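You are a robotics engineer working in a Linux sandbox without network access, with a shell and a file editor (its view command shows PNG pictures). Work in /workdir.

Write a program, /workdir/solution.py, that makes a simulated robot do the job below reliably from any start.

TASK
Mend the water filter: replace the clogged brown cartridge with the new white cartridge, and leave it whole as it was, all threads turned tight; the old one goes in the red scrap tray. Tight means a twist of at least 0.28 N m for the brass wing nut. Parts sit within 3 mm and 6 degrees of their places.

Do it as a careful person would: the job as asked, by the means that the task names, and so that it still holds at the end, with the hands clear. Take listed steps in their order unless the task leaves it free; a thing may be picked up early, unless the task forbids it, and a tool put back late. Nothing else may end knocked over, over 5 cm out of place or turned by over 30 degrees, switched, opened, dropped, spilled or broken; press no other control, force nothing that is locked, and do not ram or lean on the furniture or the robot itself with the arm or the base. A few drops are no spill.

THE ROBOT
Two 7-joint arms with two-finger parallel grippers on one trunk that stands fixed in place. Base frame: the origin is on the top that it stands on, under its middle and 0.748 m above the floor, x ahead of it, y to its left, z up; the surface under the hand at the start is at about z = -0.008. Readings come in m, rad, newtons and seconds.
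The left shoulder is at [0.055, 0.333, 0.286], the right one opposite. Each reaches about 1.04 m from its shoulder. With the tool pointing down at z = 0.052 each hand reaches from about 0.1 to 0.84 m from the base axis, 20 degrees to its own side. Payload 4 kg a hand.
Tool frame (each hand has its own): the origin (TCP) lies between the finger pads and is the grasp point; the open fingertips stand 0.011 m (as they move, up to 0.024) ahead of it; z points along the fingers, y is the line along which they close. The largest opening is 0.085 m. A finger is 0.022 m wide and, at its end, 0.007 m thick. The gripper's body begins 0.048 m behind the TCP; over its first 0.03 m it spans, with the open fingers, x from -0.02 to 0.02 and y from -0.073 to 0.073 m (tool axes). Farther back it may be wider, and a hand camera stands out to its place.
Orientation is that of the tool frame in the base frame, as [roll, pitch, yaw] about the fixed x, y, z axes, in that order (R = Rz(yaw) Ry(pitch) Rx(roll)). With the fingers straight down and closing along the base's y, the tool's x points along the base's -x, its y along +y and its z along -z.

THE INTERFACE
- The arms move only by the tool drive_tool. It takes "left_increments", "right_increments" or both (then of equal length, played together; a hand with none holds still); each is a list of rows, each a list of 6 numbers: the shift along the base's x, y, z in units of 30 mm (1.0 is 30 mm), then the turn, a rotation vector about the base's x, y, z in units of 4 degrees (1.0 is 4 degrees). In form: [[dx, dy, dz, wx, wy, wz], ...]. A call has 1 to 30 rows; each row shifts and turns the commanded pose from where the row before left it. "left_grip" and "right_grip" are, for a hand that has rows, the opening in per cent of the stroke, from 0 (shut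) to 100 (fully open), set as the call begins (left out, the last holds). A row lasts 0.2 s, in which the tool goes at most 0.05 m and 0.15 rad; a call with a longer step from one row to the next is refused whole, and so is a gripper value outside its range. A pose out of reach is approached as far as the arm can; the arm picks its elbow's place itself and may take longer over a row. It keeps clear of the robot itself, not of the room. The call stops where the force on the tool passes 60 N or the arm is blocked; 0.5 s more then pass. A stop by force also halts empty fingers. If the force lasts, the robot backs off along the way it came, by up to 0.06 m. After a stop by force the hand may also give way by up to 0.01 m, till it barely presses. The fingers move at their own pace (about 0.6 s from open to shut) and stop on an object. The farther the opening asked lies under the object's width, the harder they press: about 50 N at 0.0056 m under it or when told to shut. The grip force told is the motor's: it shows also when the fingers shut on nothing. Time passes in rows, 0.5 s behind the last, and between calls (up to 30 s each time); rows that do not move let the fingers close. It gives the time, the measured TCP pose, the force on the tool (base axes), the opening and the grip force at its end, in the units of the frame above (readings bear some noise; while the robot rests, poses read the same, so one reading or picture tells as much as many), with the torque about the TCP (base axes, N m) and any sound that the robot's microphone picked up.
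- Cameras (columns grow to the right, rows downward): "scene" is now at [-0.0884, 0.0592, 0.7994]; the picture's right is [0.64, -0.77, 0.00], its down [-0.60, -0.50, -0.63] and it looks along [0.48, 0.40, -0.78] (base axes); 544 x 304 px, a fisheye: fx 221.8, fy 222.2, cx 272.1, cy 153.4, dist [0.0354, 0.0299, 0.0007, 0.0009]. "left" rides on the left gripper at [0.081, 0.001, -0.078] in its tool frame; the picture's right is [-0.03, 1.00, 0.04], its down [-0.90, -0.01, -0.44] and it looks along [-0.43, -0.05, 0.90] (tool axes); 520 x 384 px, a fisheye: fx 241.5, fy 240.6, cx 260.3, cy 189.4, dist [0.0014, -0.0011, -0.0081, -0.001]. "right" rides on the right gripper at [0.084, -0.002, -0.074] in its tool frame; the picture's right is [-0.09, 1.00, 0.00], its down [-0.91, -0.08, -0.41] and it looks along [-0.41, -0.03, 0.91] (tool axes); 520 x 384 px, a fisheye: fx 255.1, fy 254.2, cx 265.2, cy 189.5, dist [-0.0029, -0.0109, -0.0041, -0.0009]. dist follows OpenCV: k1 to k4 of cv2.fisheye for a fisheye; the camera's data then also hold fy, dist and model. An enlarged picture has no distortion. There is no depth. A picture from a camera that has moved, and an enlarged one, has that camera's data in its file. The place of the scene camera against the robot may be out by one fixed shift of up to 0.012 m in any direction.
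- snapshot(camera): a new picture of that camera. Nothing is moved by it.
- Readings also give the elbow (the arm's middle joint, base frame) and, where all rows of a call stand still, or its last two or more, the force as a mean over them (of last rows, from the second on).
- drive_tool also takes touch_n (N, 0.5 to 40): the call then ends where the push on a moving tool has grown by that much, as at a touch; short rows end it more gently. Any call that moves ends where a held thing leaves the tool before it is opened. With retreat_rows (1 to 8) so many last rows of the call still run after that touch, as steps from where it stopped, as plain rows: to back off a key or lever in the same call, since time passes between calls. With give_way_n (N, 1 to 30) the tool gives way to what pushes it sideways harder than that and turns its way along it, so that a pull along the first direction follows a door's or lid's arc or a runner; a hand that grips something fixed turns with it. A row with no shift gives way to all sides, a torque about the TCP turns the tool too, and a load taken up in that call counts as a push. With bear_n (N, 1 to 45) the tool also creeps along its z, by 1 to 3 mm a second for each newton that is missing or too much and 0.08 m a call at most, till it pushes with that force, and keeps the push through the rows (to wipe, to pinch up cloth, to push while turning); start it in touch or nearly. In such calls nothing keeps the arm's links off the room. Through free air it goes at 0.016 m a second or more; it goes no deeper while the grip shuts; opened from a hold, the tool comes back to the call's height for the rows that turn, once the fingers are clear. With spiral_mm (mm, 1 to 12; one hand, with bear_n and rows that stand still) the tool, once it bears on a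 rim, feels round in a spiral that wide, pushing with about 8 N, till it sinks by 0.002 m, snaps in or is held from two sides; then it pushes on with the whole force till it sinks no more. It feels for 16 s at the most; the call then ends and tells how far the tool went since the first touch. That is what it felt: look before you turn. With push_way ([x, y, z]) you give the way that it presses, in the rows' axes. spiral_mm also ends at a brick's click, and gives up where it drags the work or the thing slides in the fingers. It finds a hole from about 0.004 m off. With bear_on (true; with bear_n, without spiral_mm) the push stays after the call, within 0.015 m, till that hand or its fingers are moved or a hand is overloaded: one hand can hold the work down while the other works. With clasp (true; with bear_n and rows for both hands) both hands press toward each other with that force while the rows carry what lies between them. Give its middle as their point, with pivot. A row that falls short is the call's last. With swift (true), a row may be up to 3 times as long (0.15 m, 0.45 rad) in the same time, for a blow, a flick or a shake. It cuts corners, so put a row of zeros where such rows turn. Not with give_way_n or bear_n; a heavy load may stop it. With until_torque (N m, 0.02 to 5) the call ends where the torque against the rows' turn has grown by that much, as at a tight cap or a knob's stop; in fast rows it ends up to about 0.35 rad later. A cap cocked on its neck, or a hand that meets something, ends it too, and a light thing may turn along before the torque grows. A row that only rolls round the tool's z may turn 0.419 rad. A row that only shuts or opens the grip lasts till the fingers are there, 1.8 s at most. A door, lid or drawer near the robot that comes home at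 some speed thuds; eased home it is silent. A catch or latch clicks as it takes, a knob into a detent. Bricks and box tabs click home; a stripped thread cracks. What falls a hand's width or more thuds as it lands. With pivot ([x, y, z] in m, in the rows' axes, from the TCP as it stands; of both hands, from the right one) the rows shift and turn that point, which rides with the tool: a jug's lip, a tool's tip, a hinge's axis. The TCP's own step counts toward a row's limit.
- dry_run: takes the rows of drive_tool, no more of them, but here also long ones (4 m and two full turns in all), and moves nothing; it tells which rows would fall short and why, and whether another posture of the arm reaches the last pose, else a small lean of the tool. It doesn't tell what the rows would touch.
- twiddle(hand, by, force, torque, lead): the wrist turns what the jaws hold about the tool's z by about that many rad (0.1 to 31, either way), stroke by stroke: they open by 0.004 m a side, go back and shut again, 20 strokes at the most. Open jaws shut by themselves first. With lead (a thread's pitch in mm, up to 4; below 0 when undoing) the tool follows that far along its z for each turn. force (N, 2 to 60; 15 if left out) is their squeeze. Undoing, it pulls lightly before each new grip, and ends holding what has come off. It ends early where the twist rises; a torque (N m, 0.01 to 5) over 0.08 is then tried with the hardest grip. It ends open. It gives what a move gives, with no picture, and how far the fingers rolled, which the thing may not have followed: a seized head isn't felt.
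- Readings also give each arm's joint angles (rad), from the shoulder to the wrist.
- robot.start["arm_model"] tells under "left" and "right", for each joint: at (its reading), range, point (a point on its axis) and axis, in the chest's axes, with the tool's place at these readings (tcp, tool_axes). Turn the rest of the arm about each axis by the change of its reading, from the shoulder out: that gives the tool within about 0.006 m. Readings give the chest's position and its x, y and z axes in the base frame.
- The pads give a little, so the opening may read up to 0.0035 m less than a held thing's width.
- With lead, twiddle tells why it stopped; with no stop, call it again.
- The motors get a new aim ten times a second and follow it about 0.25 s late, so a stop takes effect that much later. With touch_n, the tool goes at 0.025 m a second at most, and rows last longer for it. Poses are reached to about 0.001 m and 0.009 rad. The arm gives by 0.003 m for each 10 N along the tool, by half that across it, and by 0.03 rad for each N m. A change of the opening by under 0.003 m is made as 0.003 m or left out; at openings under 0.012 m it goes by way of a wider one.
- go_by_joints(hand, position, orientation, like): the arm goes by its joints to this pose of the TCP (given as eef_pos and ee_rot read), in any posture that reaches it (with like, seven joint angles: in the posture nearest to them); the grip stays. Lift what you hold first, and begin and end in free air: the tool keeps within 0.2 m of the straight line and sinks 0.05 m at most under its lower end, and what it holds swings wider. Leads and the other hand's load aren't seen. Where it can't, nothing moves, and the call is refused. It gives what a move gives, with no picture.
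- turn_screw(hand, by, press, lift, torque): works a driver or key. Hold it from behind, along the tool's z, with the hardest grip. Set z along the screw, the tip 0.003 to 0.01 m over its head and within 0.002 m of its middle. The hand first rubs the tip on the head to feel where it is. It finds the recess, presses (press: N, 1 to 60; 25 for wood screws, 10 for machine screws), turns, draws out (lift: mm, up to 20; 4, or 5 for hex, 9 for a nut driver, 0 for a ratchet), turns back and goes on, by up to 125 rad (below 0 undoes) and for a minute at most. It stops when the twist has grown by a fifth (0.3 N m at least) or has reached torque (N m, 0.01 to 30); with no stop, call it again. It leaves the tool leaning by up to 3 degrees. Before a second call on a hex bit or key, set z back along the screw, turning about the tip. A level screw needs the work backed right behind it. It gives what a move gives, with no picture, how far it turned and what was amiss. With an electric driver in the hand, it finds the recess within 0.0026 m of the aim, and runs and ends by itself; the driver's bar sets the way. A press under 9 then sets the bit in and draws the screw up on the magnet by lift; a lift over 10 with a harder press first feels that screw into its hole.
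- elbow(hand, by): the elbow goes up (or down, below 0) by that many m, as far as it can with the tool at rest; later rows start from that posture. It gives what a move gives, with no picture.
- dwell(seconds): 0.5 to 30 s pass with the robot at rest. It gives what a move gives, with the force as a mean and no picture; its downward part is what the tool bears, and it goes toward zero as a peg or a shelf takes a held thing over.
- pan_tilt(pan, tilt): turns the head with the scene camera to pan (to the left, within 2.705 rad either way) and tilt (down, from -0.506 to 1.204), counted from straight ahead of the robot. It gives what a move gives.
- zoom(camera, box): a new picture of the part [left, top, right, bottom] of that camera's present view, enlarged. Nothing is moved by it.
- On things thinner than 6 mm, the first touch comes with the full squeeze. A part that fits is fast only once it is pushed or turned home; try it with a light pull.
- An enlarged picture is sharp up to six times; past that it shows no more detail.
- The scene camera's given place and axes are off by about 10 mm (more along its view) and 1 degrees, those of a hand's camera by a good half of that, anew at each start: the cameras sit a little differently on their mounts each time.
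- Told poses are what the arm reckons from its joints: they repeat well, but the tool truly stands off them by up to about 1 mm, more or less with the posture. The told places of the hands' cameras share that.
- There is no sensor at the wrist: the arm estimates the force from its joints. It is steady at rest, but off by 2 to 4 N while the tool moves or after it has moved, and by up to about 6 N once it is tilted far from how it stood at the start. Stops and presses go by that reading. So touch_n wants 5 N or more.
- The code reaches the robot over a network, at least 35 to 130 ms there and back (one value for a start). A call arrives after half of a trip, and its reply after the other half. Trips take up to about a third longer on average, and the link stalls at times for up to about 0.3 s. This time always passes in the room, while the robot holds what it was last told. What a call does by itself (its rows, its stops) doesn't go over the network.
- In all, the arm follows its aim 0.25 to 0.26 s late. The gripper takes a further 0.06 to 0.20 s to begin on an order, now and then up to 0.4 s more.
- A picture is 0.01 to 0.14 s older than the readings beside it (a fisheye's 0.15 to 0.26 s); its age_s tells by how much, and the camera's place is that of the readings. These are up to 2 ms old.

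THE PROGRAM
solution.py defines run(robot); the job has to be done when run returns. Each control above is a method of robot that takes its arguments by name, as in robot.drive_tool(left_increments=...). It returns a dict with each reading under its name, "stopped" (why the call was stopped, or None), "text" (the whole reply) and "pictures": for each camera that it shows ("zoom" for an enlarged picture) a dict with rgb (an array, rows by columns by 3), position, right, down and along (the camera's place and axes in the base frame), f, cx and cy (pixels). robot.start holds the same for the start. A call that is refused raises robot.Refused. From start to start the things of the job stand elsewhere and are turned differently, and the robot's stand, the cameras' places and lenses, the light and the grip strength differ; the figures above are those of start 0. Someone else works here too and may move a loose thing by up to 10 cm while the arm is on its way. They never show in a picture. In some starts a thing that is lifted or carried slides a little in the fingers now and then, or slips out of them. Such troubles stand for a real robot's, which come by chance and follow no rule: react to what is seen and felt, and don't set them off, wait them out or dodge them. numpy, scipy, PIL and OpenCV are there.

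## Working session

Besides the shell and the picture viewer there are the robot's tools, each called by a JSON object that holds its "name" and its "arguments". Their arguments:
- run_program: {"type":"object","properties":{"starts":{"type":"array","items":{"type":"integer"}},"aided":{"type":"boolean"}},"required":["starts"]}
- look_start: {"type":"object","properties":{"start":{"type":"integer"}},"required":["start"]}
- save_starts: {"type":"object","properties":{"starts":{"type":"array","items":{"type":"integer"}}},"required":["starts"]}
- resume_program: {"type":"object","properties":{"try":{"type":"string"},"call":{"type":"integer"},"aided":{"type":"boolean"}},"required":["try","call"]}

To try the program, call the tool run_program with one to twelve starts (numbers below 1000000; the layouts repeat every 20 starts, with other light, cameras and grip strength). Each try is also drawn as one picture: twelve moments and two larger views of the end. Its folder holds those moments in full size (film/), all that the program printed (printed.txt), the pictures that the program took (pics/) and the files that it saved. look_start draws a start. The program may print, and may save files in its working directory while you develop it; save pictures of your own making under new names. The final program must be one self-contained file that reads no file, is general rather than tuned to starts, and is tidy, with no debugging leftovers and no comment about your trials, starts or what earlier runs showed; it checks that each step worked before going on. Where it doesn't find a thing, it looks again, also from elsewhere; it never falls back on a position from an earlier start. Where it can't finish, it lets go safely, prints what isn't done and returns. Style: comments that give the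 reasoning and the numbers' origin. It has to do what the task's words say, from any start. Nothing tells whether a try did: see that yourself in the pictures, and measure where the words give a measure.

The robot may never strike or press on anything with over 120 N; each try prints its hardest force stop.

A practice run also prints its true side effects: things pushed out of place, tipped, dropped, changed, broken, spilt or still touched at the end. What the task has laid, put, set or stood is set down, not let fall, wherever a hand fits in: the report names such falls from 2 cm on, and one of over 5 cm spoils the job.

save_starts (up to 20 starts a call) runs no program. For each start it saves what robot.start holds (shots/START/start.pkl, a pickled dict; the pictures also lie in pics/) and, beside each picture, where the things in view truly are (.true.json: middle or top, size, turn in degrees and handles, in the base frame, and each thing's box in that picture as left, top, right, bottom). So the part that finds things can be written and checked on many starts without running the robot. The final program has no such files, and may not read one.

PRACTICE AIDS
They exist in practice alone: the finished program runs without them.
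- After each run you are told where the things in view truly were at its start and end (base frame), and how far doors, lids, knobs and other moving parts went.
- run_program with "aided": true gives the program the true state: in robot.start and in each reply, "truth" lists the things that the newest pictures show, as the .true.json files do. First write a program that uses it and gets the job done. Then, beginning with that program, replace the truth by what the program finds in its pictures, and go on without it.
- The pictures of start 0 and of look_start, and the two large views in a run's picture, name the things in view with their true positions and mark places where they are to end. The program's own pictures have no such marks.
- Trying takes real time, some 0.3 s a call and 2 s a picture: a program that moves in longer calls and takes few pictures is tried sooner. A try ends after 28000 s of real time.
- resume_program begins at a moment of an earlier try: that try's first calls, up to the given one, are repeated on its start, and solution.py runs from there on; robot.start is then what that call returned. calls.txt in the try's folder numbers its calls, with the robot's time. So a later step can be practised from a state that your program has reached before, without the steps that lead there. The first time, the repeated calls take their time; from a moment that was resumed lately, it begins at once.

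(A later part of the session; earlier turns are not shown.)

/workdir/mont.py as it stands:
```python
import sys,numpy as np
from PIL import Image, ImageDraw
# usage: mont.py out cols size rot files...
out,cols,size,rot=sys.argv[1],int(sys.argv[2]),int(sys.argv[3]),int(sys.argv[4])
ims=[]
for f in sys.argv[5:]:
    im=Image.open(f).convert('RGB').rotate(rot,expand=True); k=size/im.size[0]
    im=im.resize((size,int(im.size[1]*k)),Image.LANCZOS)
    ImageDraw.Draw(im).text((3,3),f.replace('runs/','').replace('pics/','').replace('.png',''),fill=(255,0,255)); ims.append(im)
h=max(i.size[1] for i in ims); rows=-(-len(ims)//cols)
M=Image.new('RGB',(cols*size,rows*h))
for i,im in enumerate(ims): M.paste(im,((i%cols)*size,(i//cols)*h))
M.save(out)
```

```bash
cd /workdir && cat src/p2_survey.py src/p3_arm.py
```

```text
# ---------------------------------------------------------------- the parts

# Sizes in mm, measured on the parts; all of them are multiplied by the size factor found on the spot.
CARTRIDGE = Shape([(27, 0, 2.5), (26, 2.5, 89.5), (27, 89.5, 92)], [(27, 92), (12.4, 92), (27, 0), (12.4, 0)], 12.4)
CAP = Shape([(11, 0, 8), (22, 8, 12), (12, 12, 24)], [(22, 12), (22, 8), (12, 24), (4.6, 24), (11, 0), (4.6, 0)])
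DOME = Shape([(40.3, 0, 117), (17, 117, 135)], [(17, 135), (4.6, 135), (17, 117), (40.6, 117), (40.3, 0)])
HUB = Shape([(8.5, 0, 11)], [(8.5, 11), (4.3, 11)])
NUT = Shape([(8.5, 0, 11)], [(8.5, 11), (4.3, 11), (8.5, 0), (4.3, 0)],
            wing=[(8.5, 0), (18.6, 12), (18.7, 21), (14, 21.5), (7.4, 11.5)])
KNOB_TOP = Shape([(17, -18, 0)], [(17, 0)])
KNOB_WITH_HUB = Shape([(17, -18, 0), (8.5, 0, 11.5)], [(17, 0), (8.5, 11.5), (4.3, 11.5)])


# ---------------------------------------------------------------- the table seen from above

AHEAD = np.array([0.28, 0.0, 0.0])  # a place on the table that both arms reach


class Plan:
    """A picture laid flat on a level plane, in cells of 4 mm."""
    CELL = 0.004

    def __init__(self, view, middle, span):
        steps = np.arange(-span, span, self.CELL)
        self.places = middle + np.dstack([*np.meshgrid(steps, steps), np.zeros((len(steps),) * 2)])
        self.shown = view.shows(self.places)
        self.rgb = cv2.medianBlur(sample(view.rgb, view.project(self.places)), 3)
        # Ratios of the channels, as logarithms, don't change with the brightness.
        self.tint = -np.diff(np.log(self.rgb + 8), axis=2)

    def blue(self):
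        return self.shown & (self.tint.sum(axis=2) < -0.3)

    def red(self):
        """The tray is over 1.8 times as red as green, and wood under 1.6; brass and brown lack blue too."""
        return self.shown & (self.tint[..., 0] > 0.6) & (self.tint[..., 1] < 0.8 * self.tint[..., 0])

    def bare(self):
        """Cells with the table's tint, which is that of most cells just ahead of the robot."""
        wood = np.median(self.tint[self.shown & (apart(self.places, AHEAD) < 0.25)], axis=0)
        off = self.tint - wood
        # Where red is overexposed, a lack of it tells nothing.
        off[..., 0] = np.where(self.rgb[..., 0] > 248, np.maximum(off[..., 0], 0), off[..., 0])
        bare = self.shown & (np.linalg.norm(off, axis=2) < 0.4 * np.linalg.norm(wood))
        return cv2.medianBlur(bare.astype(np.uint8), 7) > 0


def filter_sightings(view):
    """Where the filter may stand, the likeliest first: a blue knob 17 cm up, over a blue base,
    with bare table round it. The leaflet's pictures of it fail the last test."""
    def share(mask, blur):
        return cv2.GaussianBlur(mask.astype(np.float32), (0, 0), blur / Plan.CELL)

    low, high = (Plan(view, at(AHEAD, height), 0.6) for height in (0.0, 0.165))
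    score = share(high.blue(), 0.012) * share(low.blue(), 0.03) * share(low.bare(), 0.06)
    peaks = np.argwhere((score >= cv2.dilate(score, np.ones((25, 25)))) & (score > 1e-4))
    return [low.places[k] for k in sorted(map(tuple, peaks), key=lambda k: -score[k])[:3]]


def tray_outline(view, middle, span):
    """The corners of the tray's rim, which stands 30 mm high and measures 12 to 18 cm a side, or None."""
    plan = Plan(view, middle + 0.025 * UP, span)
    red = cv2.morphologyEx(plan.red().astype(np.uint8), cv2.MORPH_CLOSE, np.ones((5, 5)))
    blobs = cv2.findContours(red, cv2.RETR_EXTERNAL, cv2.CHAIN_APPROX_SIMPLE)[0]
    for blob in sorted(map(cv2.convexHull, blobs), key=cv2.contourArea, reverse=True):
        box = cv2.minAreaRect(blob)
        if 0.095 < min(box[1]) * Plan.CELL and max(box[1]) * Plan.CELL < 0.23:
            return plan.places[0, 0] + np.c_[cv2.boxPoints(box) * Plan.CELL, np.zeros(4)]
    return None


# ---------------------------------------------------------------- an arm

UPPER_ARM, FOREARM, HAND = 0.4208, 0.3143, 0.3095  # between the joints of the robot's arm model
REACH = 0.727  # from the shoulder to the wrist, with the elbow still bent by 0.3 rad
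LEEWAY = 0.12  # a hand at the end of its reach has to come in by this much to get over the leaflet
STROKE = 0.085
ROW_SHIFT, ROW_TURN = 0.03, math.radians(4)  # the units of drive_tool
LEANS = -0.65, 1.25  # with the fingertips at the table, the camera or the wrist then passes it by 1 cm

# Balls round the open fingers, the palm, the wrist and the camera: x, y, z, radius in the tool frame.
HAND_BALLS = np.array(
    [(0, side * y, z, radius) for side in (1, -1)
     for y, z, radius in ((0.045, 0.005, 0.013), (0.052, -0.025, 0.02), (0.05, -0.065, 0.026))]
    + [(0, 0, -back, 0.044) for back in (0.115, 0.17, 0.22, 0.27, 0.31)] + [(0.082, 0, -0.09, 0.032)])


def pointing(yaw, lean=0.0):
    """Fingers down and the camera's side toward `yaw`; a lean swings the fingertips that way."""
    return turn(yaw * UP) @ np.diag([1.0, -1.0, -1.0]) @ turn([0, lean, 0])


def lean_of(vertical):
    """The lean at which this direction of the tool's frame points up."""
    return math.atan2(vertical[0], -vertical[2])


def squared(held):
    """A part's pose in the tool's frame once the pads have pushed it to their middle and square to them."""
    axis = held.R[:, 2]
    held = Pose(np.zeros(3), turn(np.cross(axis, axis * [1, 0, 1]))).carry(held)
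    return held._replace(p=held.p * [1, 0, 1])


class Arm:
    """One arm with its gripper and camera. `aim` follows the pose that the robot was last told."""

    def __init__(self, robot, side):
        self.robot, self.side, self.reading = robot, side, robot.start
        model = robot.start["arm_model"][side]
        self.shoulder = robot.start["chest position"] + at(model["point"][0], model["point"][1][2])
        self.sense = np.sign(model["axis"][0][2])  # the arms' rolling joints count opposite ways
        self.aim = self.tool
        self.lens = robot.start["pictures"][side]
        self.tool_from_told_camera = camera_of(self.lens).relate(self.tool)
        self.mount = self.tool.relate(camera_of(self.lens))
        self.calibrated = self.resting = False

    def read(self, name):
        return np.array(self.reading[f"{self.side}_{name}"])

    @property
    def tool(self):
        return Pose(self.read("eef_pos"), Rotation.from_euler("xyz", self.read("ee_rot")).as_matrix())

    @property
    def width(self):
        return float(self.read("gripper_width"))

    def posture(self, pose):
        """Joint angles that reach the pose with the elbow straight up, or None.

        The bounds keep the elbow and the wrist about 0.15 rad from the ends of their ranges,
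        also where a low wrist passes the shoulder on its way up."""
        wrist = pose.to_base([0, 0, -HAND]) - self.shoulder
        reach, out = np.linalg.norm(wrist), math.hypot(*wrist[:2])
        if reach > REACH or math.hypot(out, max(wrist[2], 0)) < 0.27 or out < 0.15:
            return None
        elbow = math.acos((reach ** 2 - UPPER_ARM ** 2 - FOREARM ** 2) / (2 * UPPER_ARM * FOREARM))
        lift = math.atan2(out, wrist[2]) - math.atan2(FOREARM * math.sin(elbow), UPPER_ARM + FOREARM * math.cos(elbow))
        rest = (turn(bearing(wrist) * UP) @ turn([0, lift + elbow, 0])).T @ pose.R * [-1, -1, 1]
        roll = wrap(bearing(rest[:, 2]), math.pi)
        rest = turn(-roll * UP) @ rest
        bend, spin = math.atan2(rest[0, 2], rest[2, 2]), math.atan2(rest[1, 0], rest[1, 1])
        if abs(bend) > 1.9 or abs(spin) > 2.8:
            return None
        return [self.sense * bearing(wrist), lift, 0.0, elbow, -self.sense * roll, bend, -self.sense * spin]

    def all_round(self, point, lean):
        """Poses with the TCP at a point, turned about the vertical through the wrist's whole range."""
        return [Pose(point, pointing(bearing(point - self.shoulder) + twist, lean))
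                for twist in np.linspace(-2.4, 2.4, 25)]

    def balls(self, pose):
        """The room that the hand and the forearm take up at a pose: middles and radii."""
        swivel, lift = self.posture(pose)[:2]
        elbow = self.shoulder + UPPER_ARM * (math.sin(lift) * heading(self.sense * swivel) + math.cos(lift) * UP)
        forearm = np.linspace(elbow, pose.to_base([0, 0, -HAND]), 3, endpoint=False)
        return np.vstack([pose.to_base(HAND_BALLS[:, :3]), forearm]), np.r_[HAND_BALLS[:, 3], [0.05] * 3]

    def raised(self, pose, height, leeway=0.0):
        """The pose lifted toward this height as far as the arm reaches,
        if it may give way by `leeway` toward the shoulder or away from it."""
        outward = heading(bearing(pose.to_base([0, 0, -HAND]) - self.shoulder))
        asides = sorted(np.arange(-leeway, leeway + 0.005, 0.01), key=abs)
        lifted = (pose.shifted(lift * UP + aside * outward)
                  for lift in np.arange(height - pose.p[2], 0, -0.004) for aside in asides)
        return next((high for high in lifted if self.posture(high)), pose)

    def flips(self, pose, height):
        """Whether the forearm would have to roll over between a pose and that pose raised."""
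        return abs(self.posture(self.raised(pose, height))[4] - self.posture(pose)[4]) > math.pi / 2

    def rise(self, height):
        """Straight up as far as that goes, and the rest of the way aslant."""
        high = self.raised(self.aim, height)
        if high.p[2] > self.aim.p[2] + 0.002:
            with suppress(Shortfall):
                self.move(high)
        high = self.raised(self.aim, height, LEEWAY)
        if high.p[2] > self.aim.p[2] + 0.01:
            self.go_by_joints(high)

    def twist(self, pose):
        """How far a pose turns the hand about the vertical from the middle of its range."""
        return wrap(pose.yaw - bearing(pose.p - self.shoulder))

    def placed(self, joints):
        """The tool's pose at these joint angles."""
        place, axes = self.shoulder, np.eye(3)
        rolls = self.sense * np.array(joints[0::2]) * [1, -1, -1, -1]
        for roll, bend, length in zip(rolls, joints[1::2], (UPPER_ARM, FOREARM, HAND)):
            axes = axes @ turn(roll * UP) @ turn([0, bend, 0])
            place = place + length * axes[:, 2]
        return Pose(place, axes @ turn(rolls[3] * UP) * [-1, -1, 1])

    def way_to(self, pose):
        """The poses that the tool passes when all joints go evenly to their posture for this one."""
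        return [self.placed(joints) for joints in np.linspace(self.read("joint angles"), self.posture(pose), 31)]

    def swing(self, pose, splits=2):
        """A long move, by the joints: that also undoes the drift of the elbow in straight moves.
        Tells whether the robot had a way there.

        A move that would sag by over 1 cm, or is refused, is halved at a pose that is high enough."""
        way = self.way_to(pose)
        level = min(way[0].p[2], pose.p[2])
        halfway = self.raised(way[len(way) // 2], level)
        if not (splits and self.posture(halfway)):
            return self.go_by_joints(pose)
        if min(passed.p[2] for passed in way) > level - 0.01 and self.go_by_joints(pose):
            return True
        return self.swing(halfway, splits - 1) and self.swing(pose, splits - 1)

    def go_by_joints(self, pose):
        try:
            self.reading = self.robot.go_by_joints(
                hand=self.side, position=pose.p.tolist(), like=[float(angle) for angle in self.posture(pose)],
                orientation=Rotation.from_matrix(pose.R).as_euler("xyz").tolist())
        except self.robot.Refused:
            return False
        self.aim, self.resting = pose, False
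        if self.reading["stopped"]:
            self.aim = self.tool
            raise Mishap(self.reading["stopped"])
        return True

    def drive(self, shift=(0, 0, 0), rotation=(0, 0, 0), rows=1, **options):
        """A straight move in so many equal rows. Tells whether a touch or twist, as asked for, ended it."""
        shift, rotation = np.divide(shift, rows), np.divide(rotation, rows)
        row = np.r_[shift / ROW_SHIFT, rotation / ROW_TURN].tolist()
        self.resting = False
        for count in [30] * (rows // 30) + [rows % 30] * (rows % 30 > 0):
            self.reading = self.robot.drive_tool(**{f"{self.side}_increments": [row] * count}, **options)
            stopped = self.reading["stopped"]
            if not stopped:
                self.aim = Pose(self.aim.p + count * shift, turn(count * rotation) @ self.aim.R)
                if "out of reach" in self.reading["text"] and np.linalg.norm(self.aim.p - self.tool.p) > 0.005:
                    self.aim = self.tool
                    raise Shortfall(f"the {self.side} arm fell short")
            elif "force on the tool changed" in self.reading["text"]:
                self.aim = self.aim.shifted(shift * ((self.tool.p - self.aim.p) @ shift) / (shift @ shift))
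                return True
            else:
                self.aim = self.tool
                if "torque grew" in self.reading["text"]:
                    return True
                raise Mishap(stopped)
        return False

    def move(self, pose, pace=0.02, **options):
        """Straight to a pose, `pace` m a row at the most."""
        shift, rotation = pose.p - self.aim.p, turn_between(self.aim.R, pose.R)
        rows = math.ceil(max(np.linalg.norm(shift) / pace, np.linalg.norm(rotation) / 0.13, 1))
        return self.drive(shift, rotation, rows, **options)

    def spin(self, angle, rise=0.0, pace=0.4, **options):
        """Roll the upright tool about the vertical, `pace` rad a row at the most."""
        return self.drive(rise * UP, angle * UP, math.ceil(max(abs(angle) / pace, 1)), **options)

    def lower(self, height, force=10, pace=0.005):
        """Feel down to a height. Tells whether something stood in the way.

        The force is only an estimate, so a touch counts when it comes twice at one height."""
        touched = math.inf
        while self.aim.p[2] > height + 0.0002:
            if not self.move(self.aim._replace(p=at(self.aim.p, height)), pace, touch_n=force):
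                break
            if self.tool.p[2] > touched - 0.0007:
                return True
            touched = self.tool.p[2]
        return False

    def feel_round(self):
        """Bear down lightly and spiral by 4 mm for a hole. The robot ends that with a stop however it goes."""
        with suppress(Mishap):
            self.drive(rows=5, bear_n=12, spiral_mm=4, push_way=[0, 0, -1])
        self.aim = self.tool

    def grip(self, width):
        self.drive(**{f"{self.side}_grip": 100 * min(width / STROKE, 1.0)})

    def look(self, point, radius):
        """A view round a point. Pictures are up to 0.26 s old, so the arm first comes to rest."""
        if not self.resting:
            self.drive()
            self.resting = True
        view = enlarge(self.robot, self.side, self.lens, self.tool.carry(self.mount).to_own(point), radius)
        view.tool, view.width = view.camera.carry(self.tool_from_told_camera), self.width
        view.camera = view.tool.carry(self.mount)
        return view

    def look_at_hand(self, point, radius, tool):
        """The same for what rides with the hand, as if the tool stood at the given pose."""
        view = self.look(point, radius)
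        view.tool, view.camera = tool, tool.carry(self.mount)
        return view

    def calibrate(self):
        """Find how the camera truly sits from where it sees the finger pads, at two openings.

        Its told place may be 10 mm off; this leaves about 0.3 mm across and 0.6 mm along the tool."""
        views = []
        for width, radius in ((0.05, 0.05), (STROKE, 0.07)):
            self.grip(width)
            views.append(self.look_at_hand(self.tool.p, radius, Pose(np.zeros(3), pointing(0))))
        first = views[0]
        pads = Pads(first.width)
        guesses = [candidates(pads, first.tool.shifted(lift * UP), first, 0.03, 1)[0]
                   for lift in np.linspace(-0.018, 0.018, 7)]
        seen, _ = max((fit(pads, guess, [first], slack(0.01, 0.01)) for guess in guesses), key=lambda f: f[1])
        seen, share = fit(pads, seen, views, slack(0.01, 0.01, 0.008, 0.012), (6, 4, 2.5, 1.5, 1, 0.7, 0.7))
        self.calibrated = share > 0.7
        if self.calibrated:
            self.mount = seen.relate(first.camera)
```

```bash
cd /workdir && cat src/p4_scene.py; cat dev/build.sh dev/drop.py dev/ed.py
```

```text
# ---------------------------------------------------------------- what stands where

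FILTER, TABLE, TRAY, IN_HAND, ASTRAY = "on the filter", "on the table", "in the tray", "in the hand", "astray"
ROD_TOP = 0.193  # above the table, at size 1
WALL_TOP = 0.28  # the leaflet's ridge at its highest; all unknown things are taken to be as high
LOW = 0.045  # the tray's rim and the filter's pipes are lower, and only the fingers get down to them
SURE = 0.6  # share of a part's edges that must be found in a wide view; on other things they reach about 0.5
LIKELY = 0.5  # the same where the part is expected, or has to agree with two views

# A place to hold a fallen part by: its height and width in mm. `along` bounds the cosine between the fingers
# and the part's axis, so that the hand doesn't come through the part; `rolls` are the hand's turns about that axis.
Waist = namedtuple("Waist", "height girth along rolls", defaults=((-1, 1), (0,)))
ROLLS = 0, 0.3, -0.3  # worth 9 cm of reach; the lower finger still misses the table beside a cartridge


def orientations(attitudes, step):
    """For pairs of a tilt and a turn about the own axis: orientations tilted to all sides, `step` rad apart."""
    return [turn(yaw * UP) @ turn([tilt, 0, 0]) @ turn(spin * UP) for tilt, spin in attitudes
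            for yaw in np.arange(0, 2 * math.pi, step / max(math.sin(tilt), 0.001))]


class Part:
    """A loose part. Lengths are given in mm at size 1, heights from its foot.

    grip: the width where it is held; floor: what the fingertips must stay above;
    seat: its foot above the table when fitted; entry: where the rod's tip has to find its hole;
    leans: the hand's leans that suit it, and waists: the places to hold it by when it lies, each the best first;
    falls: the ways it can lie, as tilt and turn about its own axis, in degrees;
    rocks_back: a tilt at which its middle is still well inside the edge that it then stands on."""

    def __init__(self, name, shape, place, leans, waists, falls, rocks_back, **lengths):
        self.name, self.shape, self.place, self.pose, self.lengths = name, shape, place, None, lengths
        self.leans, self.waists, self.falls, self.rocks_back = leans, waists, falls, rocks_back

    def size(self, name):
        """One of its lengths, in m and at its true size."""
        return self.lengths[name] / 1000 * self.pose.scale

    def middle(self, pose=None):
        return (pose or self.pose).to_base(self.lengths["height"] / 2000 * UP)

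    @property
    def top(self):
        return self.pose.p[2] + self.shape.extent(self.pose, UP)

    def bottom(self, pose=None):
        return (pose or self.pose).p[2] - self.shape.extent(pose or self.pose, -UP)

    @property
    def radius(self):
        """Round its middle, seen from above."""
        return math.hypot(self.size("radius"), self.size("height") / 2 * math.sin(self.pose.tilt))

    @property
    def diagonal(self):
        return math.hypot(self.size("height"), 2 * self.size("radius"))

    @property
    def fallen(self):
        return self.pose.tilt > 0.5

    @property
    def grip_height(self):
        """The TCP's height over the foot when it is held upright, with the fingertips 2 mm clear."""
        return self.size("floor") + 0.002 + fingertip(self.size("grip"))

    def resting(self, place, orientation):
        """Its pose when it rests that way with its middle over a place."""
        pose = self.pose._replace(p=np.zeros(3), R=orientation)
        return pose.shifted(place + at(-self.middle(pose), -self.bottom(pose)))

    def stand(self):
        """Take it as having come to stand flat where it is."""
        self.pose = self.resting(at(self.middle(), self.bottom()), turn(self.pose.yaw * UP))

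    def readings(self):
        """The poses that look like its own, the most upright first: a cartridge's ends are alike."""
        turned_over = Pose(2 * self.middle() - self.pose.p, self.pose.R * [1, -1, -1], self.pose.scale)
        return sorted([self.pose] + [turned_over] * (self.shape is CARTRIDGE), key=lambda pose: pose.tilt)

    def ways_to_rest(self):
        """Upright, and lying turned all round in steps that move its ends by 6 mm: a fit finds its way from 3 mm."""
        return orientations(np.radians([(0, 0), *self.falls]), 0.012 / self.diagonal)

    def standing_lean(self, axis):
        """The lean at which a hand leaves it standing if its axis lies this way in the tool's frame, or None."""
        lean = float(np.clip(lean_of(axis), *LEANS))
        return lean if pointing(0, lean)[2] @ axis > math.cos(self.rocks_back) else None


def best(findings):
    """Of pairs of a pose and the share of its edges that were found."""
    return max(findings, key=lambda finding: finding[1], default=(None, 0.0))


def ranked(findings, least=0.0):
    """The poses of such pairs that reach a share, the best first."""
    return [pose for pose, share in sorted(findings, key=lambda finding: -finding[1]) if share > least]


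def recognise(shape, guess, view, span, freedom=slack(0.005, 0.002), count=5):
    """Fits of a shape at the likeliest places near the guess, each with the share of its edges found."""
    # A standing nut is found by its hub, and its wings are then tried all round.
    by_hub = shape is NUT and guess.tilt < 0.5
    turnable = slack(0, yaw=0.15 * (shape is NUT or math.sin(guess.tilt) > 0.5))
    findings = []
    for pose in candidates(HUB if by_hub else shape, guess, view, span, count):
        if by_hub:
            pose, _ = fit(HUB, pose, [view], freedom, (3, 2))
            pose, _ = best(fit(NUT, pose._replace(R=pose.R @ turn(yaw * UP)), [view], turnable, (3,))
                           for yaw in np.radians(range(-90, 90, 10)))
        findings.append(fit(shape, pose, [view], freedom + turnable, (4, 2.5, 1.5, 1.5)))
    return findings


def tumbled(part, middle, views):
    """The poses, any way up and near a point, in which the part best matches the views.

    All poses are first scored on a grid, in pictures so coarse that the steps of that grid don't matter."""
    span = part.diagonal / 5
    steps = np.linspace(-span, span, 17)
    shifts = np.stack(np.meshgrid(steps, steps, steps), axis=-1).reshape(len(steps), -1, 3)
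    coarse = [view.reduced(middle, span / 16) for view in views]
    angles = range(0, 181, 10)
    attitudes = [(0, angle) for angle in angles] + part.falls if part.shape is NUT else [(angle, 0) for angle in angles]
    scored = []
    for orientation in orientations(np.radians(attitudes), math.radians(10)):
        pose = part.pose._replace(R=orientation)
        pose = pose.shifted(middle - part.middle(pose))
        score = sum(likeness(part.shape, pose, view, shifts) for view in coarse)
        scored.append((pose.shifted(shifts.reshape(-1, 3)[score.argmax()]), score.max()))
    for pose in ranked(scored)[:16]:
        for pictures in (coarse, views):
            pose, _ = fit(part.shape, pose, pictures, slack(0.01, 0.01, 0.15, 0.15))
        yield pose


def agreement(shape, pose, views):
    """The share of the edges found in the poorer view. Views from afar disagree by a
    millimetre or two, so each may shift the shape by that much."""
    return min(fit(shape, pose, [view], slack(0.001, 0.001, 0.03, 0.03))[1] for view in views)


def colour_at(points, pose, view):
    """The median colour at points in a part's own frame."""
    return np.median(sample(view.rgb, view.project(pose.to_base([points]))), axis=(0, 1))


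def is_brown(pose, view):
    """Whether a cartridge's side is: for its green it then has 1.3 times the table's red, else 1.1 at the most."""
    side = 0.026 * heading(bearing(pose.to_own(view.eye)))
    pleat = colour_at(np.linspace(at(side, 0.02), at(side, 0.07), 9), pose, view)
    red, green, _ = pleat / np.median(view.rgb + 1, axis=(0, 1))
    return red > 1.18 * green


def is_grain(shape, pose, view):
    """Whether what seems a lying dome is only lines in the wood: there is no blue where its knob would be."""
    red, _, blue = colour_at([at(0.01 * heading(angle), 0.128) for angle in range(6)], pose, view)
    return shape is DOME and pose.tilt > 0.5 and blue <= red


class Scene:
    """What is known of the parts, the filter's base, the tray and the room between them."""

    def __init__(self, shoulders):
        # The rod stands 56 mm out of a cartridge and the palm is 48 mm behind the TCP,
        # so a hand has to lean for a good hold on one.
        cartridge = dict(leans=(0.6, 0.8), falls=[(90, 0)], rocks_back=0.2, waists=[Waist(65, 54, (-1, -0.1), ROLLS)],
                         height=92, radius=27, grip=54, floor=55, seat=45, entry=0)
        self.old = Part("old cartridge", CARTRIDGE, FILTER, **cartridge)
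        self.new = Part("new cartridge", CARTRIDGE, TABLE, **cartridge)
        self.cap = Part("cap", CAP, FILTER, leans=(0, 0.35), falls=[(130, 0), (180, 0)], rocks_back=1.26,
                        waists=[Waist(10, 44)], height=24, radius=22, grip=24, floor=12, seat=129, entry=0)
        # The dome's body barely goes between the fingers; it is for when the knob lies out of reach.
        self.dome = Part("dome", DOME, FILTER, leans=(0, 0.3), falls=[(90, 0)], rocks_back=0.2,
                         waists=[Waist(132, 34, (-1, -0.1), ROLLS), Waist(55, 81, (-0.2, 0.2))],
                         height=135, radius=41, grip=34, floor=117, seat=45, entry=113)
        self.nut = Part("wing nut", NUT, FILTER, leans=(0,), falls=[(90, 20), (90, -20), (123, 0)], rocks_back=0.5,
                        waists=[Waist(16, 37)], height=22, radius=19, grip=16.5, floor=0, seat=180, entry=0)
        self.parts = [self.nut, self.dome, self.cap, self.old, self.new]
        self.shoulders = shoulders
        self.base = None  # the filter's axis at the table's height, with its size factor
        self.tray = None  # corners of its rim
        self.bare = self.walls = None  # places on the table that are free; borders of what else stands there

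    @property
    def table(self):
        return self.base.p[2]

    @property
    def rod_top(self):
        return self.table + ROD_TOP * self.base.scale

    @property
    def tray_floor(self):
        """The middle of it; the tray is 4 mm thick."""
        return at(self.tray.mean(axis=0), self.table + 0.004)

    def seat(self, part):
        return self.base._replace(p=self.base.to_base(part.lengths["seat"] / 1000 * UP))

    def in_tray(self, part):
        """Whether all of the part is inside the tray's rim."""
        to_sides = (self.tray + np.roll(self.tray, 1, axis=0)) / 2 - self.tray.mean(axis=0)
        return all((part.pose.p - self.tray_floor) @ way + part.shape.extent(part.pose, way) < way @ way
                   for way in to_sides)

    def map_table(self, view):
        """From the head's view: whatever is neither table nor a known thing counts as a wall."""
        plan = Plan(view, AHEAD, 0.75)
        bare = plan.bare()
        self.bare = plan.places[::4, ::4][bare[::4, ::4]]
        # Place, radius and top of the filter's plate and stack, the mast's foot, the arms, the tray and the cartridge.
        # Each covers the cells that it hides from the head.
        known = [(self.base.p, 0.11, 0.04), (self.base.p, 0.07, 0.2), (np.zeros(3), 0.1, 0.0)]
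        known += [(shoulder, 0.1, 0.4) for shoulder in self.shoulders]
        if self.tray is not None:
            known.append((self.tray_floor, 0.125, 0.0))
        if self.new.pose:
            known.append((self.new.pose.p, 0.05, 0.1))
        for place, radius, top in known:
            for height in np.linspace(0, top, 8):
                bare |= apart(plan.places + (view.eye - plan.places) * height / view.eye[2], place) < radius
        other = cv2.morphologyEx((~bare).astype(np.uint8), cv2.MORPH_OPEN, np.ones((9, 9)))
        border = np.vstack([c[::4, 0] for c in cv2.findContours(other, cv2.RETR_LIST, cv2.CHAIN_APPROX_NONE)[0]])
        self.walls = plan.places[border[:, 1], border[:, 0]]

    def posts(self, arm, skip=None):
        """All that this arm must keep clear of, as upright cylinders: x, y, radius, top.

        `skip` is the part that it goes for, or FILTER for all that is on the rod."""
        # The filter's plate with its pipes, its bowl, the head's mast, the arm's own base and the other arm.
        posts = [(self.base.p, 0.085, 0.04), (self.base.p, 0.05, 0.06), ((-0.01, 0.0), 0.06, 1.0)]
        posts += [(place, 0.05, 0.35) if place is arm.shoulder else (place, 0.065, 1.0) for place in self.shoulders]
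        posts += [(place, 0.005, WALL_TOP) for place in self.walls]
        if skip != FILTER:
            posts.append((self.base.p, 0.005, self.rod_top))
        posts += [(part.middle(), part.radius, part.top) for part in self.parts
                  if part.pose and part is not skip and part.place not in (IN_HAND, ASTRAY, skip)]
        if self.tray is not None:
            posts += [(a + share * (b - a), 0.02, 0.035) for a, b in zip(self.tray, np.roll(self.tray, 1, axis=0))
                      for share in (0, 0.25, 0.5, 0.75)]
        return np.array([(*place[:2], radius, top) for place, radius, top in posts])

    def room(self, places, arm, skip=None):
        """How far places on the table are from everything else; low things may come 4 cm nearer."""
        posts = self.posts(arm, skip)
        room = (apart(places[..., None, :], posts) - posts[:, 2] + 0.04 * (posts[:, 3] < LOW)).min(axis=-1)
        return room * (apart(places, self.tray_floor) > 0.12)

    def parking_spots(self, arm, room):
        """Bare places near the filter, in easy reach, with so much room all round.
        Each comes with the length by which it falls short of that.

        From 37 to 55 cm off its shoulder a hand can turn and lean most freely."""
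        awkward = np.maximum(np.abs(apart(self.bare, arm.shoulder) - 0.46) - 0.09, 0)
        awkward += self.bare[:, 0] < 0.15  # there the arm would meet the head's mast
        flaws = np.maximum(room - self.room(self.bare, arm), 0) + awkward + 0.1 * apart(self.bare, self.base.p)
        for _ in range(16):
            spot = self.bare[np.argmin(flaws)]
            yield at(spot, self.table), flaws.min()
            flaws[apart(self.bare, spot) < 0.06] = 2.0

    def lookouts(self, first):
        """Places to look at in a search: the given one, then more and more of the table round it.

        A view takes in 13 cm to each side. Beyond 48 cm from the filter the room's wall
        may be near, so there the hands keep 10 cm inside the table's edge."""
        inside = np.array([apart(self.walls, place).min() > 0.1 for place in self.bare])
        places = self.bare[inside | (apart(self.bare, self.base.p) < 0.48)]
        place = first
        while True:
            yield at(place, self.table)
            places = places[apart(places, place) > 0.14]
            if not len(places):
                return
            place = places[np.argmin(apart(places, first))]

    def sightings(self, part, view, place, ways, least):
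        """Poses within 13 cm of a place at which the part seems to rest, the likeliest first.

        The filter and the part's twin have edges like its own, so their places are left out."""
        taken = [self.base.p] + [other.middle() for other in self.parts
                                 if other.shape is part.shape and other is not part]
        findings = [finding for way in ways
                    for finding in recognise(part.shape, part.resting(place, way), view, 0.13, count=3)]
        for pose in ranked(findings, least):
            middle = part.middle(pose)
            if view.shows(middle) and apart(taken, middle).min() > 0.045 and not is_grain(part.shape, pose, view):
                taken.append(middle)
                yield part.resting(at(middle, place[2]), pose.R)

    def on_rod(self, part, pose):
        """Whether the rod runs through the part, which may hang askew on it."""
        return apart(part.middle(pose), self.base.p) < 0.6 * part.size("radius") and math.sin(pose.tilt) < 0.5

    def locate(self, part, guess, views):
        """The part's pose from two views round a guess, or None if it is not there.

        The views tell its height only to about 5 mm, so the guess is kept unless another pose fits clearly better."""
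        pose, _ = fit(part.shape, guess, views, slack(0.01, 0.001, yaw=0.15))
        findings = [(pose, agreement(part.shape, pose, views) + 0.08)]
        for pose in tumbled(part, part.middle(guess), views):
            # Off the rod, it is borne by the table or something low.
            if self.on_rod(part, pose) or -0.012 < part.bottom(pose) - self.table < 0.03:
                sunk = max(self.table - part.bottom(pose), 0)
                findings.append((pose.shifted(sunk * UP), agreement(part.shape, pose, views)))
        pose, share = best((pose, share) for pose, share in findings
                           if not all(is_grain(part.shape, pose, view) for view in views))
        return pose if share > LIKELY else None

    def spot(self, part, view):
        """Look for a standing part round its last place. Tells whether it is there, and notes where."""
        sightings = self.sightings(part, view, at(part.middle(), self.table), [np.eye(3)], SURE)
        pose = min(sightings, key=lambda seen: apart(seen.p, part.pose.p) > 0.015, default=None)
        part.pose = pose or part.pose
        return pose is not None

    def update(self, view, skip=None):
        """Someone may have moved things by up to 10 cm: look for all that should be in this view.
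        Tells whether any has moved."""
        shown = {part: part.pose.p for part in self.parts
                 if part.place == TABLE and part is not skip and apart(part.pose.p, view.eye) < 0.3}
        return any([self.spot(part, view) and apart(part.pose.p, before) > 0.015 for part, before in shown.items()])


#!/bin/bash
# build.sh [final] [extra files]
cd /workdir; cat src/p*.py > solution.py
[ "$1" = final ] || cat dev/tail.py "$@" >> solution.py
python -m py_compile solution.py && wc -l solution.py
# fault injection (dev only): let each part fall once per step somewhere on its way
DEV['quiet'] = True
_bring, _move = Job.bring, Job.move
def move_x(j, part, goal):
    DEV['drops'] = DROPS.get((part.name, goal), 1); n = DEV['n']
    if 'rng' not in DEV: DEV['rng'] = np.random.default_rng(int(abs(j.arms[0].mount.p[0]) * 1e7) + SEED)
    try: _move(j, part, goal)
    finally: L('STEP', part.name, goal, 'calls', DEV['n'] - n)
def bring_x(j, place, spots):
    spots = list(spots)
    if DEV['drops']:
        DEV['drops'] -= 1; g = DEV['rng']; arm = j.arm; part = j.hold.part
        a = j.scene.base.p if place == TRAY else arm.aim.p
        p = at(a + g.uniform(0, 1) * (spots[0][0] - a), j.height_over(j.scene.rod_top))
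        if j.travel(j.rate(arm, arm.all_round(p, j.leaving_lean() + g.uniform(-.2, .2)))):
            arm.grip(arm.width + .02); arm.grip(0); arm.look(at(p, 0), .17)
            t = DEV['truth'][NAMES[part.name]]; L('DROP', part.name, 'from', np.round(p, 3), 'to', t['centre'], 'tilt', t.get('tilt'), 'r', round(float(apart(t['centre'], j.scene.base.p)), 3))
            raise Mishap('injected')
    return _bring(j, place, spots)
Job.bring, Job.move = bring_x, move_x
DROPS = {}; SEED = 0
def sub(f,a,b):
    import glob
    f=glob.glob(f'/workdir/src/p{f}*.py')[0] if isinstance(f,int) else f
    s=open(f).read(); assert s.count(a)==1,(f,a,s.count(a)); open(f,'w').write(s.replace(a,b))
def between(f,a,b,new):
    import glob
    f=glob.glob(f'/workdir/src/p{f}*.py')[0] if isinstance(f,int) else f
    s=open(f).read(); assert s.count(a)==1,(a,s.count(a)); i=s.index(a); j=s.index(b,i) if b else len(s); open(f,'w').write(s[:i]+new+s[j:])
```

```bash
cd /workdir && cat dev/tail.py; cat dev/miss.py; ls runs/030_start215/pics | tail -30; cat runs/030_start215/printed.txt; sed -n 335,360p runs/030_start215/calls.txt | cut -c1-220
```

```text
# ======================= dev logging (not in the final program)
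import re, pickle, traceback, sys, time, functools
np.set_printoptions(precision=4, suppress=True, linewidth=200)
_real_run = run
DEV = dict(views=[], lines=[], truth={}, n=0, job=None, clock=0)
NAMES = {'old cartridge': 'clogged brown cartridge', 'new cartridge': 'white cartridge', 'cap': 'black sealing cap', 'dome': 'clear filter dome', 'wing nut': 'brass wing nut'}
def L(*a): DEV['lines'].append(f"{DEV['n']:4d} {DEV['clock']:6.1f} " + ' '.join(str(x) for x in a))
def stack():
    f = sys._getframe(2); o = []
    while f:
        if f.f_code.co_name not in ('run', 'work', 'attempt', 'travel', 'bring_x', 'move_x', 'go_by_joints', 'w', 'call', '<genexpr>', '<listcomp>', 'drive', '<module>') and f.f_globals is globals(): o.append(f.f_code.co_name)
        f = f.f_back
    return '/'.join(o[::-1])
class Spy:
    def __init__(s, r):
        s.r = r; s.start = r.start; s.Refused = r.Refused; s.note(r.start)
    def note(s, rep):
        for t in rep.get('truth', []):
            o = DEV['truth'].get(t['name']); DEV['truth'][t['name']] = t; j = DEV['job']
            if o and 'centre' in t and j and not (j.hold and NAMES[j.hold.part.name] == t['name']) and np.linalg.norm(np.subtract(t['centre'], o['centre'])) > .004:
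                L('   MOVED', t['name'], o['centre'], '->', t['centre'], 'tilt', t.get('tilt'))
    def __getattr__(s, name):
        def call(**kw):
            try: rep = getattr(s.r, name)(**kw)
            except s.r.Refused as e: L('REFUSED', stack(), kw.get('hand'), np.round(kw.get('position', 0), 3), np.round(kw.get('like', 0), 1), str(e)[:30]); raise
            DEV['n'] += 1; DEV['clock'] = rep.get('clock', DEV['clock']); s.note(rep)
            h = kw.get('hand') or ('left' if 'left_increments' in kw else 'right' if 'right_increments' in kw else None)
            if h and h + '_eef_pos' in rep:
                ex = [l for l in rep['text'].split('\n') if not l.startswith(('left_', 'right_', 'chest', 'head', 'clock', 'left joints', 'right joints'))]
                ex = ' '.join(ex).replace("the commanded pose now lies on the row's line, as far along as the tool got", '').replace('the force on the tool changed by as much as was asked', 'TOUCH')
                j = DEV['job']; t = j and j.hold and DEV['truth'].get(NAMES[j.hold.part.name]); tt = ''
                if t:
                    R = Rotation.from_euler('xyz', rep[h + '_ee_rot']).as_matrix()
                    tt = f"held{np.round((np.array(t['centre']) - rep[h + '_eef_pos']) @ R * 1000).astype(int)} tilt{t.get('tilt')} yaw{round(wrap(t['yaw'] - math.degrees(bearing(R[:, 0])), 180))}"
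                L(stack(), h[0], np.round(np.array(rep[h + '_eef_pos']) * 1000, 1), 'F', np.round(rep[h + '_ft_force']).astype(int), 'T', rep[h + '_torque'][2], 'w', round(rep[h + '_gripper_width'] * 1000, 1), 'q', np.round(rep[h + '_joint angles'], 1), tt, ex, rep['stopped'] or '')
            return rep
        return call
def wrap_fn(name, after, owner=None):
    f = getattr(owner, name) if owner else globals()[name]
    def w(*a, **k):
        r = f(*a, **k); after(r, *a, **k); return r
    setattr(owner, name, w) if owner else globals().__setitem__(name, w)
def shape_name(sh): return ([k for k, v in globals().items() if v is sh] or ['?'])[0]
def on_view(v, *a, **k):
    j = DEV['job']; v.dev = dict(n=DEV['n'], where=stack(), truth=dict(DEV['truth']), held=j.hold and j.hold.part.name, fits=[], parts={p.name: (p.place, p.pose and tuple(p.pose)) for p in j.scene.parts}); DEV['views'].append(v)
    for old in DEV['views'][8:-6]: old.rgb = old.edges = None
wrap_fn('enlarge', on_view)
LAST = {}
def note(r, shape, guess, views):
    if r[0] is None: return L('   FIT', stack().split('/')[-1], 'nothing')
    for v in views: v.dev['fits'].append((shape_name(shape), tuple(r[0]), r[1], tuple(guess)))
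    L('   FIT', '/'.join([x for x in stack().split('/') if x not in ('note', 'on_best', 'on_fit')][-2:]), shape_name(shape), np.round(r[0].p * 1000, 1), 'tilt', round(math.degrees(r[0].tilt), 1), 's', round(r[0].scale, 3), 'share', round(r[1], 2))
def on_fit(r, shape, guess, views, *a, **k):
    LAST['a'] = (shape, guess, views)
    f = sys._getframe(2).f_code.co_name
    if f == 'measure_filter' or f == 'calibrate' and len(views) > 1: note(r, *LAST['a'])
def on_best(r, *a):
    if sys._getframe(2).f_code.co_name not in ('recognise', 'calibrate'): note(r, *LAST['a'])
wrap_fn('fit', on_fit); wrap_fn('best', on_best)
def on_inspect(r, j, part, guess):
    middle = part.middle(guess); DEV["views"][-1].dev.update(guess=tuple(guess), part=part.name, found=r)
    t = DEV['truth'].get(NAMES[part.name], dict(centre=[0, 0, 0]))
    L('   INSPECT', r, part.name, part.place, 'guess', np.round(middle * 1000), 'err', np.round((part.middle() - t['centre']) * 1000), 'tilt', round(math.degrees(part.pose.tilt)), 'true', t['centre'], t.get('tilt'))
wrap_fn('inspect', on_inspect, Job)
def on_travel(r, j, stances):
    if not r or 'hover' not in stack(): L('   STANCE', len(stances), r and (round(float(r.cost), 1), r.arm.side, 'lean', round(lean_of(r.pose.R[2]), 2), 'twist', round(r.arm.twist(r.pose), 2)))
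wrap_fn('travel', on_travel, Job)
wrap_fn('__init__', lambda r, j, *a: DEV.update(job=j), Job)
_print = print
def print(*a): L('PRINT', *a); DEV.get('quiet') and 'Trying' in str(a) or _print(DEV['n'], re.sub(r'stopped.*hand.: |; the commanded.*|Trying again|, and the old.*|Not done.*', '', ' '.join(map(str, a)))[-150:])
def run(robot):
    try: _real_run(Spy(robot))
    except Exception: L(traceback.format_exc()); print(traceback.format_exc()[-150:])
    _print('end', DEV['n'], DEV['clock'])
    open('log.txt', 'w').write('\n'.join(DEV['lines']) + '\n')
    j = DEV['job'].scene
    pickle.dump(dict(views=[dict(v.dev, focal=v.focal, centre=v.centre, camera=tuple(v.camera), tool=v.tool and tuple(v.tool), width=v.width) for v in DEV['views']],
                     base=j.base and tuple(j.base), tray=j.tray, walls=j.walls, bare=j.bare, truth=DEV['truth']), open('log.pkl', 'wb'))
# fault injection (dev only): line each part up 2.5-4 mm off the rod on the first try
_line_up = Job.line_up; MISSED = {}
def line_up_x(j, place):
    if 'rng' not in DEV: DEV['rng'] = np.random.default_rng(int(abs(j.arms[0].mount.p[0]) * 1e7))
    g = DEV['rng']; p = j.hold.part
    if apart(place, j.scene.base.p) < .001:
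        MISSED[p.name] = MISSED.get(p.name, 0) + 1
        if MISSED[p.name] == 1 + (p.name == 'dome'):
            d = g.uniform(.0025, .004) * (1.7 if 'cart' in p.name else 1) * heading(g.uniform(0, 6.28)); L('MISS', p.name, np.round(d * 1000, 1)); place = place + d
    return _line_up(j, place)
Job.line_up = line_up_x
328_zoom.json
328_zoom.png
334_zoom.json
334_zoom.png
343_zoom.json
343_zoom.png
348_zoom.json
348_zoom.png
349_zoom.json
349_zoom.png
360_zoom.json
360_zoom.png
364_zoom.json
364_zoom.png
369_zoom.json
369_zoom.png
379_zoom.json
379_zoom.png
383_zoom.json
383_zoom.png
391_zoom.json
391_zoom.png
395_zoom.json
395_zoom.png
402_zoom.json
402_zoom.png
411_zoom.json
411_zoom.png
471_zoom.json
471_zoom.png
Trying again: the new cartridge is not where it should be
Trying again: the dome sits badly in the fingers
The filter is mended, and the old cartridge is in the tray.
335 574.7 s drive_tool
336 575.5 s drive_tool
337 575.5 s zoom
338 576.7 s drive_tool
339 580.1 s drive_tool
340 582.0 s drive_tool
341 583.5 s drive_tool
342 584.6 s drive_tool
343 585.7 s drive_tool
344 586.5 s drive_tool
345 586.5 s zoom
346 587.8 s drive_tool
347 589.3 s go_by_joints
348 590.0 s drive_tool
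349 590.1 s zoom
350 593.6 s go_by_joints
351 594.6 s drive_tool
352 601.1 s drive_tool
353 604.9 s drive_tool
354 605.6 s drive_tool
355 605.7 s zoom
356 606.7 s drive_tool
357 607.7 s drive_tool
358 609.6 s drive_tool
359 610.8 s drive_tool
360 612.5 s drive_tool
```

```bash
cd /workdir && python mont.py /tmp/m.png 3 500 0 runs/030_start215/pics/33[0-9]_zoom.png runs/030_start215/pics/34[0-9]_zoom.png; ls runs/030_start215/pics/3[34][0-9]_zoom.png
```

```text
runs/030_start215/pics/334_zoom.png
runs/030_start215/pics/343_zoom.png
runs/030_start215/pics/348_zoom.png
runs/030_start215/pics/349_zoom.png
```

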